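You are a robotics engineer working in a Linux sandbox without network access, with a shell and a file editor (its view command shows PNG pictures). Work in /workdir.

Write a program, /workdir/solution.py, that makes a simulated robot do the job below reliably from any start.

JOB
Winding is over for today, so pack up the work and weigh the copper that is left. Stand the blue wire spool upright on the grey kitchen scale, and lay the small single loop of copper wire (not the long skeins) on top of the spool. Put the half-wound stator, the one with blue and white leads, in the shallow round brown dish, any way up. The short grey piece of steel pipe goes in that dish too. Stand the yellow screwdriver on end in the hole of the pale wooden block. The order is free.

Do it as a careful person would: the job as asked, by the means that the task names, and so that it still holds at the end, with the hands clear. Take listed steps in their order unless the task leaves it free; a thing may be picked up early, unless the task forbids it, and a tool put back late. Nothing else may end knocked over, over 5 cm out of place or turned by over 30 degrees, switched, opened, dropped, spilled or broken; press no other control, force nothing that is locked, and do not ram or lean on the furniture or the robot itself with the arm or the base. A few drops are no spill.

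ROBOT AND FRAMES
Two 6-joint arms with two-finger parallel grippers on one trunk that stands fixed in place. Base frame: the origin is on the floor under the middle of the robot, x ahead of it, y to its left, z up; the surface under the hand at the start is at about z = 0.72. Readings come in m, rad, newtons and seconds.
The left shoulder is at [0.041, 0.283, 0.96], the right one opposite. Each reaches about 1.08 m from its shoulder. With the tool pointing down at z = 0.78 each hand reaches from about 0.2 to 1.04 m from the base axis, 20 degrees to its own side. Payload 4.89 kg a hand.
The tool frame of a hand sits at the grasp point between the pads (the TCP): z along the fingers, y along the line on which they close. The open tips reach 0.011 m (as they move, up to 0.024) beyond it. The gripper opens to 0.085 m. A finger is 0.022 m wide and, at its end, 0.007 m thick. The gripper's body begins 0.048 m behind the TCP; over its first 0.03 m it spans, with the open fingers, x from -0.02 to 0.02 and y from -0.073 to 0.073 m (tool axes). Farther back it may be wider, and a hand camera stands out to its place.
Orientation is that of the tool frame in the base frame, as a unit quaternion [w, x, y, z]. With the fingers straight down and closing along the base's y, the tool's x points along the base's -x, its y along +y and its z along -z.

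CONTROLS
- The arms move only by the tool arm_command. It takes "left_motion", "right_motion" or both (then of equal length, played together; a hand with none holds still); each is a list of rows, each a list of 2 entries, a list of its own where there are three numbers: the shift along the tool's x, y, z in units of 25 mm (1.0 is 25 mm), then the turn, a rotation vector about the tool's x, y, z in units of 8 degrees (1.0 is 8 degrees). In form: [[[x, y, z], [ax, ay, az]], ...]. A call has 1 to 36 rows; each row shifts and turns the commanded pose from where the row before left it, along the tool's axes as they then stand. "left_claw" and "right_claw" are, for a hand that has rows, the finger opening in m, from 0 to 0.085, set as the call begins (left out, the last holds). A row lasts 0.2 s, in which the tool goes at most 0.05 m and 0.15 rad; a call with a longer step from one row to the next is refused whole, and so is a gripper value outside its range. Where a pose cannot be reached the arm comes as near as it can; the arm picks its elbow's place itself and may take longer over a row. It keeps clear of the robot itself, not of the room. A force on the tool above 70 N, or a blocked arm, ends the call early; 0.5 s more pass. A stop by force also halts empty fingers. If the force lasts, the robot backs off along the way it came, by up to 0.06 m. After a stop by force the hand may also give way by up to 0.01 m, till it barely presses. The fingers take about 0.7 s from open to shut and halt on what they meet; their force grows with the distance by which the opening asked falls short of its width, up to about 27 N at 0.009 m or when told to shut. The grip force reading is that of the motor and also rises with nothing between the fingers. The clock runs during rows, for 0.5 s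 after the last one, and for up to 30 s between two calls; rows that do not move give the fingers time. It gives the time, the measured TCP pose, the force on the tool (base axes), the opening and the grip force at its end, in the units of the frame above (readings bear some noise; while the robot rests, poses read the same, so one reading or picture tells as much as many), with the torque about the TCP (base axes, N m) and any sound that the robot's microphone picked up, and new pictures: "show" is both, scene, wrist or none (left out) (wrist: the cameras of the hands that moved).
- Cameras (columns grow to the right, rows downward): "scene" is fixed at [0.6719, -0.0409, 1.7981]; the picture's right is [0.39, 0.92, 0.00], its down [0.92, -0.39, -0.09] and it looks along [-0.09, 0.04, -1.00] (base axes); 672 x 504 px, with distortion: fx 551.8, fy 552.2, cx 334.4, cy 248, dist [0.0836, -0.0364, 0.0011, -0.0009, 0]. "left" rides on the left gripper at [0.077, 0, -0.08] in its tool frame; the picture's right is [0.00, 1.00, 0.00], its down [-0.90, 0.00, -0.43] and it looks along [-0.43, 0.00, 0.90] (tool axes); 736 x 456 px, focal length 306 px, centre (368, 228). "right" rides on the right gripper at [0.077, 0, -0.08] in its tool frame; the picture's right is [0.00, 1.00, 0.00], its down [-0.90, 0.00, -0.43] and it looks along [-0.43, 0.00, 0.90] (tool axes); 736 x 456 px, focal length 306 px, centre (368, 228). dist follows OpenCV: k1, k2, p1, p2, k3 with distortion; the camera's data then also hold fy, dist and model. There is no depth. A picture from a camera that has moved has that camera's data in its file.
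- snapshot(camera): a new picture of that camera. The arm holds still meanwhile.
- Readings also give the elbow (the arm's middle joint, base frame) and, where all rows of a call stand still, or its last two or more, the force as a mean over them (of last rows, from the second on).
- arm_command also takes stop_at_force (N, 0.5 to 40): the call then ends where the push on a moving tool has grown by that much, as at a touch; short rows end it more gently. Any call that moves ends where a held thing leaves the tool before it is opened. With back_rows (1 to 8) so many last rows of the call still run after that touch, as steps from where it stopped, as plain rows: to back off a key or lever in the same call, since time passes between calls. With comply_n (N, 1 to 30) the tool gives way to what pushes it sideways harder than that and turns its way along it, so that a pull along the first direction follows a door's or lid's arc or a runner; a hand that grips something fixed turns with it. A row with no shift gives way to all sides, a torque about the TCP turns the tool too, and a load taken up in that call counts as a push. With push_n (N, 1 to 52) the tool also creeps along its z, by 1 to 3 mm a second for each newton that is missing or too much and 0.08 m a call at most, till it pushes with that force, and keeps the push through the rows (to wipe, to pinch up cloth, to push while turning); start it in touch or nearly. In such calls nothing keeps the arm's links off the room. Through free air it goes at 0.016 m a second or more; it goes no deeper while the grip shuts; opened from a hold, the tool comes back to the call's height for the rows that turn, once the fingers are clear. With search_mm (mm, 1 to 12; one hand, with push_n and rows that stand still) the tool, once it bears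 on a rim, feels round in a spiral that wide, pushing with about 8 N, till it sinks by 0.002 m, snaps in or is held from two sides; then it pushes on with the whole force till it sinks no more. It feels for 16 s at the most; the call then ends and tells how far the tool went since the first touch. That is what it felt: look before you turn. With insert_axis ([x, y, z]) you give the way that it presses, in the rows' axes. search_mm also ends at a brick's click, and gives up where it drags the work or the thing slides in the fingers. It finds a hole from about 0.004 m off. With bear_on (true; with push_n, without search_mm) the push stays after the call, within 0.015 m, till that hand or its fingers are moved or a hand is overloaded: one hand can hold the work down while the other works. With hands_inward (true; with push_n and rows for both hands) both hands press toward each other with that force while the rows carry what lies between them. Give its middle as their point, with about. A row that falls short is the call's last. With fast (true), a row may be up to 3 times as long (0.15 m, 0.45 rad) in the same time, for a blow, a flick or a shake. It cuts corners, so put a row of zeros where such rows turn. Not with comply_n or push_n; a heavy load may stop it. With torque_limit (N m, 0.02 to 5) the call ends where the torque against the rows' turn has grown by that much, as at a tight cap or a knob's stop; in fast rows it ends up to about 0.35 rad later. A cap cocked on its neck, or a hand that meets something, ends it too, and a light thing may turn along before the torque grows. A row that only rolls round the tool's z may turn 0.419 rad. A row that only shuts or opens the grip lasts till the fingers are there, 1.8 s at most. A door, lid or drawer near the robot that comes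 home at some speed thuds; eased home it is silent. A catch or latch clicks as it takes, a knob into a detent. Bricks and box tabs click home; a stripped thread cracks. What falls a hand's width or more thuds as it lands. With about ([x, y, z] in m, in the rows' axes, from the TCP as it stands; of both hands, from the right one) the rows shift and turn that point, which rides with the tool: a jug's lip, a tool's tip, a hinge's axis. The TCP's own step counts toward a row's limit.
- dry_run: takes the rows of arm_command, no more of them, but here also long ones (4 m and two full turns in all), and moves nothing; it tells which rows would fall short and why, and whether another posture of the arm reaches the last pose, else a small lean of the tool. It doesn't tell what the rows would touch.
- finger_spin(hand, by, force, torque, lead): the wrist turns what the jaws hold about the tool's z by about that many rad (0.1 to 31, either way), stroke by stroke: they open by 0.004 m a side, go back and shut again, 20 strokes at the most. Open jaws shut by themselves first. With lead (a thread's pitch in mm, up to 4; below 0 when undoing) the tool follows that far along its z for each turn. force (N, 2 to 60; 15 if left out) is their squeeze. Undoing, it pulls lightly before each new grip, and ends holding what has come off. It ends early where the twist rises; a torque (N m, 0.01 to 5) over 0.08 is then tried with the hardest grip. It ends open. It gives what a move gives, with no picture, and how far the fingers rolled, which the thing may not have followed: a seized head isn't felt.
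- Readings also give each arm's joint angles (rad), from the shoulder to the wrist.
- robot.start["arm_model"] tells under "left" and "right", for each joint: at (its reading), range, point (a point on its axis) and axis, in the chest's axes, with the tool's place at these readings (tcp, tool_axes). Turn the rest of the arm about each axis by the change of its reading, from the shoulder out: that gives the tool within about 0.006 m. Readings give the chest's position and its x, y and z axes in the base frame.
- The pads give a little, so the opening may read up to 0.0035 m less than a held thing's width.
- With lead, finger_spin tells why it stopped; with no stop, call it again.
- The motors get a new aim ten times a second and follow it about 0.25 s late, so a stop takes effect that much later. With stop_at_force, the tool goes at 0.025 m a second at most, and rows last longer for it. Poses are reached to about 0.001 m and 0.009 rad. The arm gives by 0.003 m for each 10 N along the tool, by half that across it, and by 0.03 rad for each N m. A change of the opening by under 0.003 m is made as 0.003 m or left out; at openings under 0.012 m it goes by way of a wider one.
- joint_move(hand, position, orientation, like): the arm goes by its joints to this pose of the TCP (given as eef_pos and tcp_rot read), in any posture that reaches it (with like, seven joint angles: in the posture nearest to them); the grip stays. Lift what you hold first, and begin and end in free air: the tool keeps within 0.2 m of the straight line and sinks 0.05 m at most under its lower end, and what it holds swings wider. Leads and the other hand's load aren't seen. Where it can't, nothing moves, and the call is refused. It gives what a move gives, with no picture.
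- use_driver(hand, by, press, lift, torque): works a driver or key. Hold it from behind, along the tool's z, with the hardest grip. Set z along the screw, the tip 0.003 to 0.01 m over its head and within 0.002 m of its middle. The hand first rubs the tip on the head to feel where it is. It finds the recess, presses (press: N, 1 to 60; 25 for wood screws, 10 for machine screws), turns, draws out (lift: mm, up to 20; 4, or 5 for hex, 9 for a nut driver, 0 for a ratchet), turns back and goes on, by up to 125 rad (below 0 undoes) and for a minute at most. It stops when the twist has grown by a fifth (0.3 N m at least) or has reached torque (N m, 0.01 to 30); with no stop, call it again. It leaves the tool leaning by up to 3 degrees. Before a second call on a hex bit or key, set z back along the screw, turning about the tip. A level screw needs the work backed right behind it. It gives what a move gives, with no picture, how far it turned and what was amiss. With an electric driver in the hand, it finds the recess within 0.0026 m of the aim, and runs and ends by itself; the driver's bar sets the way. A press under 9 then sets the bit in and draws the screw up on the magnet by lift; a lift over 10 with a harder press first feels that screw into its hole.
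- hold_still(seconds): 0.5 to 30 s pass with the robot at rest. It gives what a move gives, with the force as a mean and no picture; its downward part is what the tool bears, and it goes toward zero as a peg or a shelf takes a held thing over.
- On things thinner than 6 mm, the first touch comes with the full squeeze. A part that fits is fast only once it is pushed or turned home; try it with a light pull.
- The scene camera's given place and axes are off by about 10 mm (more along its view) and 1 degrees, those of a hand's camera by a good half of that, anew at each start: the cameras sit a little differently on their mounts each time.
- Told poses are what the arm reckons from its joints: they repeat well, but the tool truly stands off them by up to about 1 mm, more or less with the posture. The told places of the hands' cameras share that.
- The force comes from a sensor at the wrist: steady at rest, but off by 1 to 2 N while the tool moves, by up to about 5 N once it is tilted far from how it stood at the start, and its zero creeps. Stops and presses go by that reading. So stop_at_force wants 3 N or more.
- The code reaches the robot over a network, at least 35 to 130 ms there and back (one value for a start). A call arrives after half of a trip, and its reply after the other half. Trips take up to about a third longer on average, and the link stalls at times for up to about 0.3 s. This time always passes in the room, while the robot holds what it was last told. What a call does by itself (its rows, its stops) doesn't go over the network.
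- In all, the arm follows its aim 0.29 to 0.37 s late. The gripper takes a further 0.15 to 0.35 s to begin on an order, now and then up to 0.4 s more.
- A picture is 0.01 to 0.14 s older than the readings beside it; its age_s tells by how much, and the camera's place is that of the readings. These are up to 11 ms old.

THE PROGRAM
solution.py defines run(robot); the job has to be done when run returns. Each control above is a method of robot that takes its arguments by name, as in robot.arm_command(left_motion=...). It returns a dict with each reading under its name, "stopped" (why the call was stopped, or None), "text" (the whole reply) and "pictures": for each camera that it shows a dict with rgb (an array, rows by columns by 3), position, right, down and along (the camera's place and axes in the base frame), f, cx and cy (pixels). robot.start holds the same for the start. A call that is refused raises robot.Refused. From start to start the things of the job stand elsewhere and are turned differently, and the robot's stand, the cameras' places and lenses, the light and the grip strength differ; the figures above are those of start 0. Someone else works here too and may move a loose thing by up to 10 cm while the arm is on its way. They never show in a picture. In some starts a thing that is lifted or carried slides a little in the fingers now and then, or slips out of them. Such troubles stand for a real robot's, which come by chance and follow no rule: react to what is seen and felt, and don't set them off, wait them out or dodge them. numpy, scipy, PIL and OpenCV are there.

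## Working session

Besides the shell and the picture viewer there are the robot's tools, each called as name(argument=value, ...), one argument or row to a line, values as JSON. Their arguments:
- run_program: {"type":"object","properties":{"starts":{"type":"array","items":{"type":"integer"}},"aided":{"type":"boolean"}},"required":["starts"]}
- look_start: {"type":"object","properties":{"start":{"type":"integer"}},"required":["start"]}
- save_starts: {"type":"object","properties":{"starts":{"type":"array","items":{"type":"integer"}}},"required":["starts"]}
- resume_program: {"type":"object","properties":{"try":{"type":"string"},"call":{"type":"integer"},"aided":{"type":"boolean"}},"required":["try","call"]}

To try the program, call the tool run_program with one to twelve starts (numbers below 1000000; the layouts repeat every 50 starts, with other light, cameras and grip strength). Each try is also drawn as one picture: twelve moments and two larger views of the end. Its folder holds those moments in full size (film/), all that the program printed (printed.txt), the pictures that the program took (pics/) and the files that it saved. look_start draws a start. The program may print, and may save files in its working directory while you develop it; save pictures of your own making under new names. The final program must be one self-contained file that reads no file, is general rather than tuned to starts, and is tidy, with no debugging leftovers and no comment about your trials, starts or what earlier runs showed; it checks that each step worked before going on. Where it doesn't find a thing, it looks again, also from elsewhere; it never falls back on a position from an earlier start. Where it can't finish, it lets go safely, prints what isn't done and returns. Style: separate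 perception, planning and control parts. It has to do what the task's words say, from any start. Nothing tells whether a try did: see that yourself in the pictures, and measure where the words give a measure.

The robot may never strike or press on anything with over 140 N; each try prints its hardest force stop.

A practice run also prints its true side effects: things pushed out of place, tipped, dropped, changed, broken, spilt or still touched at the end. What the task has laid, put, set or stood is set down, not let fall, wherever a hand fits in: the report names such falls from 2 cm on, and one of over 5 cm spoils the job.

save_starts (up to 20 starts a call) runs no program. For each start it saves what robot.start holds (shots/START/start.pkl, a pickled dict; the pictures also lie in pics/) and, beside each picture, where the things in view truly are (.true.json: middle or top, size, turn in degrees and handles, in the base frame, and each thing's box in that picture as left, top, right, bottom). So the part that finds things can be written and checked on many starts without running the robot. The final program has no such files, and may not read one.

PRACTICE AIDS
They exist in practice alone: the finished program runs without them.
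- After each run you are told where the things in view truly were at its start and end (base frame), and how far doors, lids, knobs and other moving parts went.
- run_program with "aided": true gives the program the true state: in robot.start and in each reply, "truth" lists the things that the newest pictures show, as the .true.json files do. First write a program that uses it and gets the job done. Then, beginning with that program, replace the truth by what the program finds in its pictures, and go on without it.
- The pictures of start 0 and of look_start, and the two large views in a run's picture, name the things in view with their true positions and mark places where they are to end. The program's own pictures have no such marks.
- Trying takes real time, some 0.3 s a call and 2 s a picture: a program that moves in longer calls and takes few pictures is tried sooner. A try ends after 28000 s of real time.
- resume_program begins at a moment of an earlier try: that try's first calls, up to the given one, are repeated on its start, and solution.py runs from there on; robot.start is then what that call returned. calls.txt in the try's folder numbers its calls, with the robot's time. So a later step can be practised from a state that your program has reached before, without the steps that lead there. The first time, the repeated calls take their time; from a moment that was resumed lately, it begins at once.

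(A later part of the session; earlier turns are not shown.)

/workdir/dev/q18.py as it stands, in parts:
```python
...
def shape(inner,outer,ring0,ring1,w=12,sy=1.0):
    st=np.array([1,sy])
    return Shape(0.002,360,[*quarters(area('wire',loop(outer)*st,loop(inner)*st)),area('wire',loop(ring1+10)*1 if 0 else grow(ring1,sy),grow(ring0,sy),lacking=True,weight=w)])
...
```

```bash
cd /workdir; awk '$2>290 && $2<760' runs/031_start43/calls.txt | awk '{printf "%s:%s:%s ", $1,$2,substr($4,1,4)}'; echo; ls runs/031_start43/pics | grep png | tr '\n' ' '
```

```text
109:291.6:arm_ 110:291.6:snap 111:294.5:arm_ 112:294.6:snap 113:294.8:dry_ 114:297.0:arm_ 115:298.2:arm_ 116:298.3:snap 117:299.9:hold 118:305.4:arm_ 119:308.2:arm_ 120:309.1:arm_ 121:314.6:hold 122:315.5:arm_ 123:321.1:hold 124:321.9:arm_ 125:327.5:hold 126:328.4:arm_ 127:333.9:hold 128:335.2:arm_ 129:336.7:hold 130:338.2:arm_ 131:339.7:hold 132:343.0:arm_ 133:344.5:hold 134:346.6:arm_ 135:348.5:arm_ 136:349.8:arm_ 137:353.3:arm_ 138:354.5:arm_ 139:356.6:arm_ 140:358.1:hold 141:361.0:arm_ 142:362.7:arm_ 143:365.4:arm_ 144:365.4:snap 145:368.3:arm_ 146:368.4:snap 147:371.3:arm_ 148:371.3:snap 149:382.3:arm_ 150:382.4:snap 151:385.2:arm_ 152:385.3:snap 153:388.2:arm_ 154:388.2:snap 155:388.4:dry_ 156:390.7:arm_ 157:391.9:arm_ 158:391.9:snap 159:393.6:hold 160:399.0:arm_ 161:401.7:arm_ 162:402.6:arm_ 163:408.1:hold 164:409.0:arm_ 165:414.6:hold 166:415.4:arm_ 167:421.0:hold 168:421.8:arm_ 169:427.4:hold 170:428.6:arm_ 171:430.2:hold 172:431.5:arm_ 173:433.0:hold 174:436.3:arm_ 175:437.9:hold 176:439.9:arm_ 177:441.7:arm_ 178:443.0:arm_ 179:446.3:arm_ 180:447.5:arm_ 181:449.6:arm_ 182:451.2:hold 183:454.0:arm_ 184:455.7:arm_ 185:458.4:arm_ 186:458.4:snap 187:461.3:arm_ 188:461.4:snap 189:464.2:arm_ 190:464.3:snap 191:475.4:arm_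 192:475.4:snap 193:478.3:arm_ 194:478.4:snap 195:481.2:arm_ 196:481.3:snap 197:481.5:dry_ 198:483.8:arm_ 199:485.0:arm_ 200:485.0:snap 201:486.7:hold 202:492.1:arm_ 203:494.8:arm_ 204:495.7:arm_ 205:501.2:hold 206:502.1:arm_ 207:507.7:hold 208:508.5:arm_ 209:514.1:hold 210:515.0:arm_ 211:520.5:hold 212:521.8:arm_ 213:523.3:hold 214:524.6:arm_ 215:526.1:hold 216:529.4:arm_ 217:531.0:hold 218:533.0:arm_ 219:534.9:arm_ 220:536.2:arm_ 221:539.5:arm_ 222:540.7:arm_ 223:542.9:arm_ 224:544.4:hold 225:547.3:arm_ 226:549.0:arm_ 227:551.9:arm_ 228:551.9:snap 229:554.8:arm_ 230:554.8:snap 231:557.7:arm_ 232:557.8:snap 233:568.1:arm_ 234:568.1:snap 235:571.0:arm_ 236:571.1:snap 237:574.0:arm_ 238:574.0:snap 239:574.2:dry_ 240:576.5:arm_ 241:577.7:arm_ 242:577.7:snap 243:579.4:hold 244:584.8:arm_ 245:587.5:arm_ 246:588.4:arm_ 247:593.9:hold 248:594.8:arm_ 249:600.4:hold 250:601.2:arm_ 251:606.8:hold 252:607.7:arm_ 253:613.2:hold 254:614.5:arm_ 255:616.0:hold 256:617.3:arm_ 257:618.9:hold 258:622.4:arm_ 259:624.4:arm_ 260:626.3:arm_ 261:627.6:arm_ 262:630.9:arm_ 263:632.2:arm_ 264:634.3:arm_ 265:635.8:hold 266:638.7:arm_ 267:640.4:arm_ 268:643.0:arm_ 269:643.1:snap 270:646.0:arm_ 271:646.0:snap 272:648.9:arm_ 273:649.0:snap 274:659.9:arm_ 275:659.9:snap 276:662.8:arm_ 277:662.8:snap 278:665.7:arm_ 279:665.8:snap 280:666.0:dry_ 281:668.2:arm_ 282:669.4:arm_ 283:669.4:snap 284:671.1:hold 285:676.6:arm_ 286:679.2:arm_ 287:680.1:arm_ 288:685.6:hold 289:686.5:arm_ 290:692.1:hold 291:692.9:arm_ 292:698.5:hold 293:699.4:arm_ 294:704.9:hold 295:706.2:arm_ 296:707.7:hold 297:709.0:arm_ 298:710.6:hold 299:713.8:arm_ 300:715.4:hold 301:718.1:arm_ 302:726.4:arm_ 303:726.4:snap 304:729.6:arm_ 305:730.9:arm_ 306:733.8:arm_ 307:735.0:arm_ 308:737.1:arm_ 309:738.6:hold 310:741.5:arm_ 311:743.2:arm_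 312:745.9:arm_ 313:745.9:snap 314:748.8:arm_ 315:748.8:snap 316:751.7:arm_ 317:751.8:snap 318:756.3:arm_ 319:756.4:snap 320:759.2:arm_ 321:759.3:snap 
000_left.png 000_right.png 000_scene.png 003_right.png 006_right.png 009_right.png 011_right.png 014_right.png 016_right.png 020_left.png 023_left.png 026_left.png 028_left.png 031_left.png 033_left.png 037_right.png 040_right.png 042_right.png 045_right.png 047_right.png 049_right.png 055_right.png 062_right.png 069_right.png 071_right.png 074_right.png 076_right.png 079_right.png 081_right.png 085_left.png 087_left.png 089_left.png 101_left.png 108_left.png 116_right.png 118_right.png 120_right.png 124_left.png 126_left.png 128_left.png 131_left.png 133_left.png 135_left.png 139_left.png 171_left.png 173_left.png 175_left.png 178_left.png 180_left.png 182_left.png 186_left.png 217_left.png 219_left.png 221_left.png 224_left.png 226_left.png 228_left.png 232_left.png 262_left.png 264_left.png 267_left.png 269_left.png 271_left.png 273_left.png 277_left.png 306_left.png 308_left.png 310_left.png 313_left.png 315_left.png 317_left.png 321_left.png 342_left.png 353_left.png 355_left.png 357_left.png 359_left.png 361_left.png 363_left.png 365_left.png 368_left.png 370_left.png 374_left.png 386_left.png 392_left.png 394_left.png 396_left.png 399_right.png 401_right.png 403_right.png 406_right.png 408_right.png 410_right.png 414_right.png 420_left.png 431_left.png 433_left.png 436_right.png 438_right.png 440_right.png 443_left.png 445_left.png 447_left.png 450_left.png 452_left.png 454_left.png 
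```

```bash
cd /workdir; python3 - <<'E'
import cv2,glob,numpy as np
fs=['05_251s','06_322s','07_403s','08_501s','09_660s','11_987s']
ims=[]
for f in fs:
    im=cv2.imread(f'runs/031_start43/film/{f}.png'); h,w=im.shape[:2]
    c=im[int(h*.55):int(h*.98),int(w*.22):int(w*.62)]
    c=cv2.resize(c,(520,420),interpolation=cv2.INTER_CUBIC)
    cv2.putText(c,f,(8,24),0,0.8,(0,255,255),2); ims.append(c)
cv2.imwrite('/tmp/spool43.png',np.vstack([np.hstack(ims[:3]),np.hstack(ims[3:])]))
E
```

```text
(no output)
```

View /tmp/spool43.png

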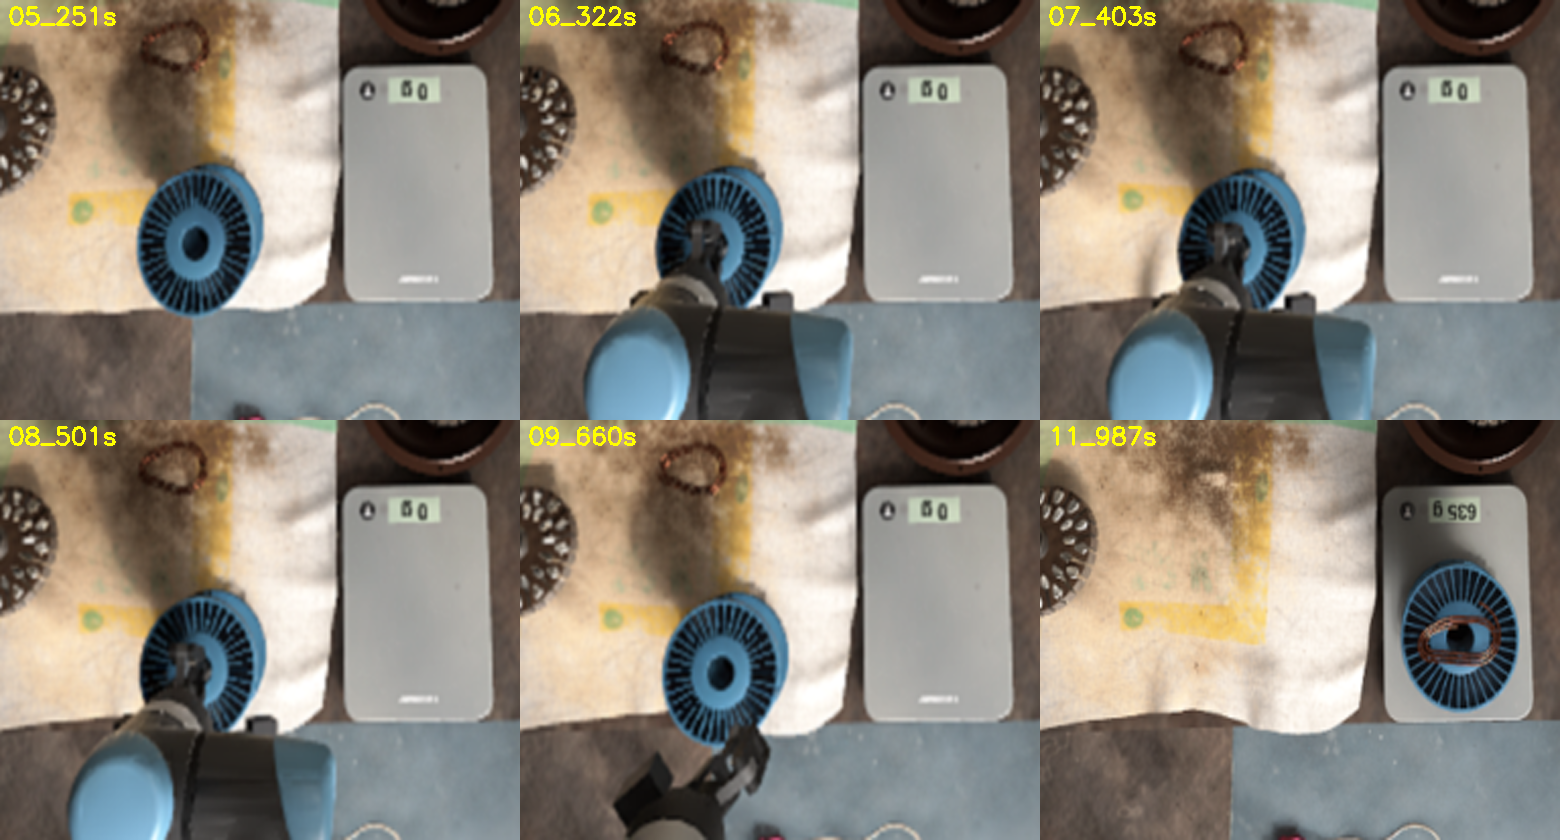

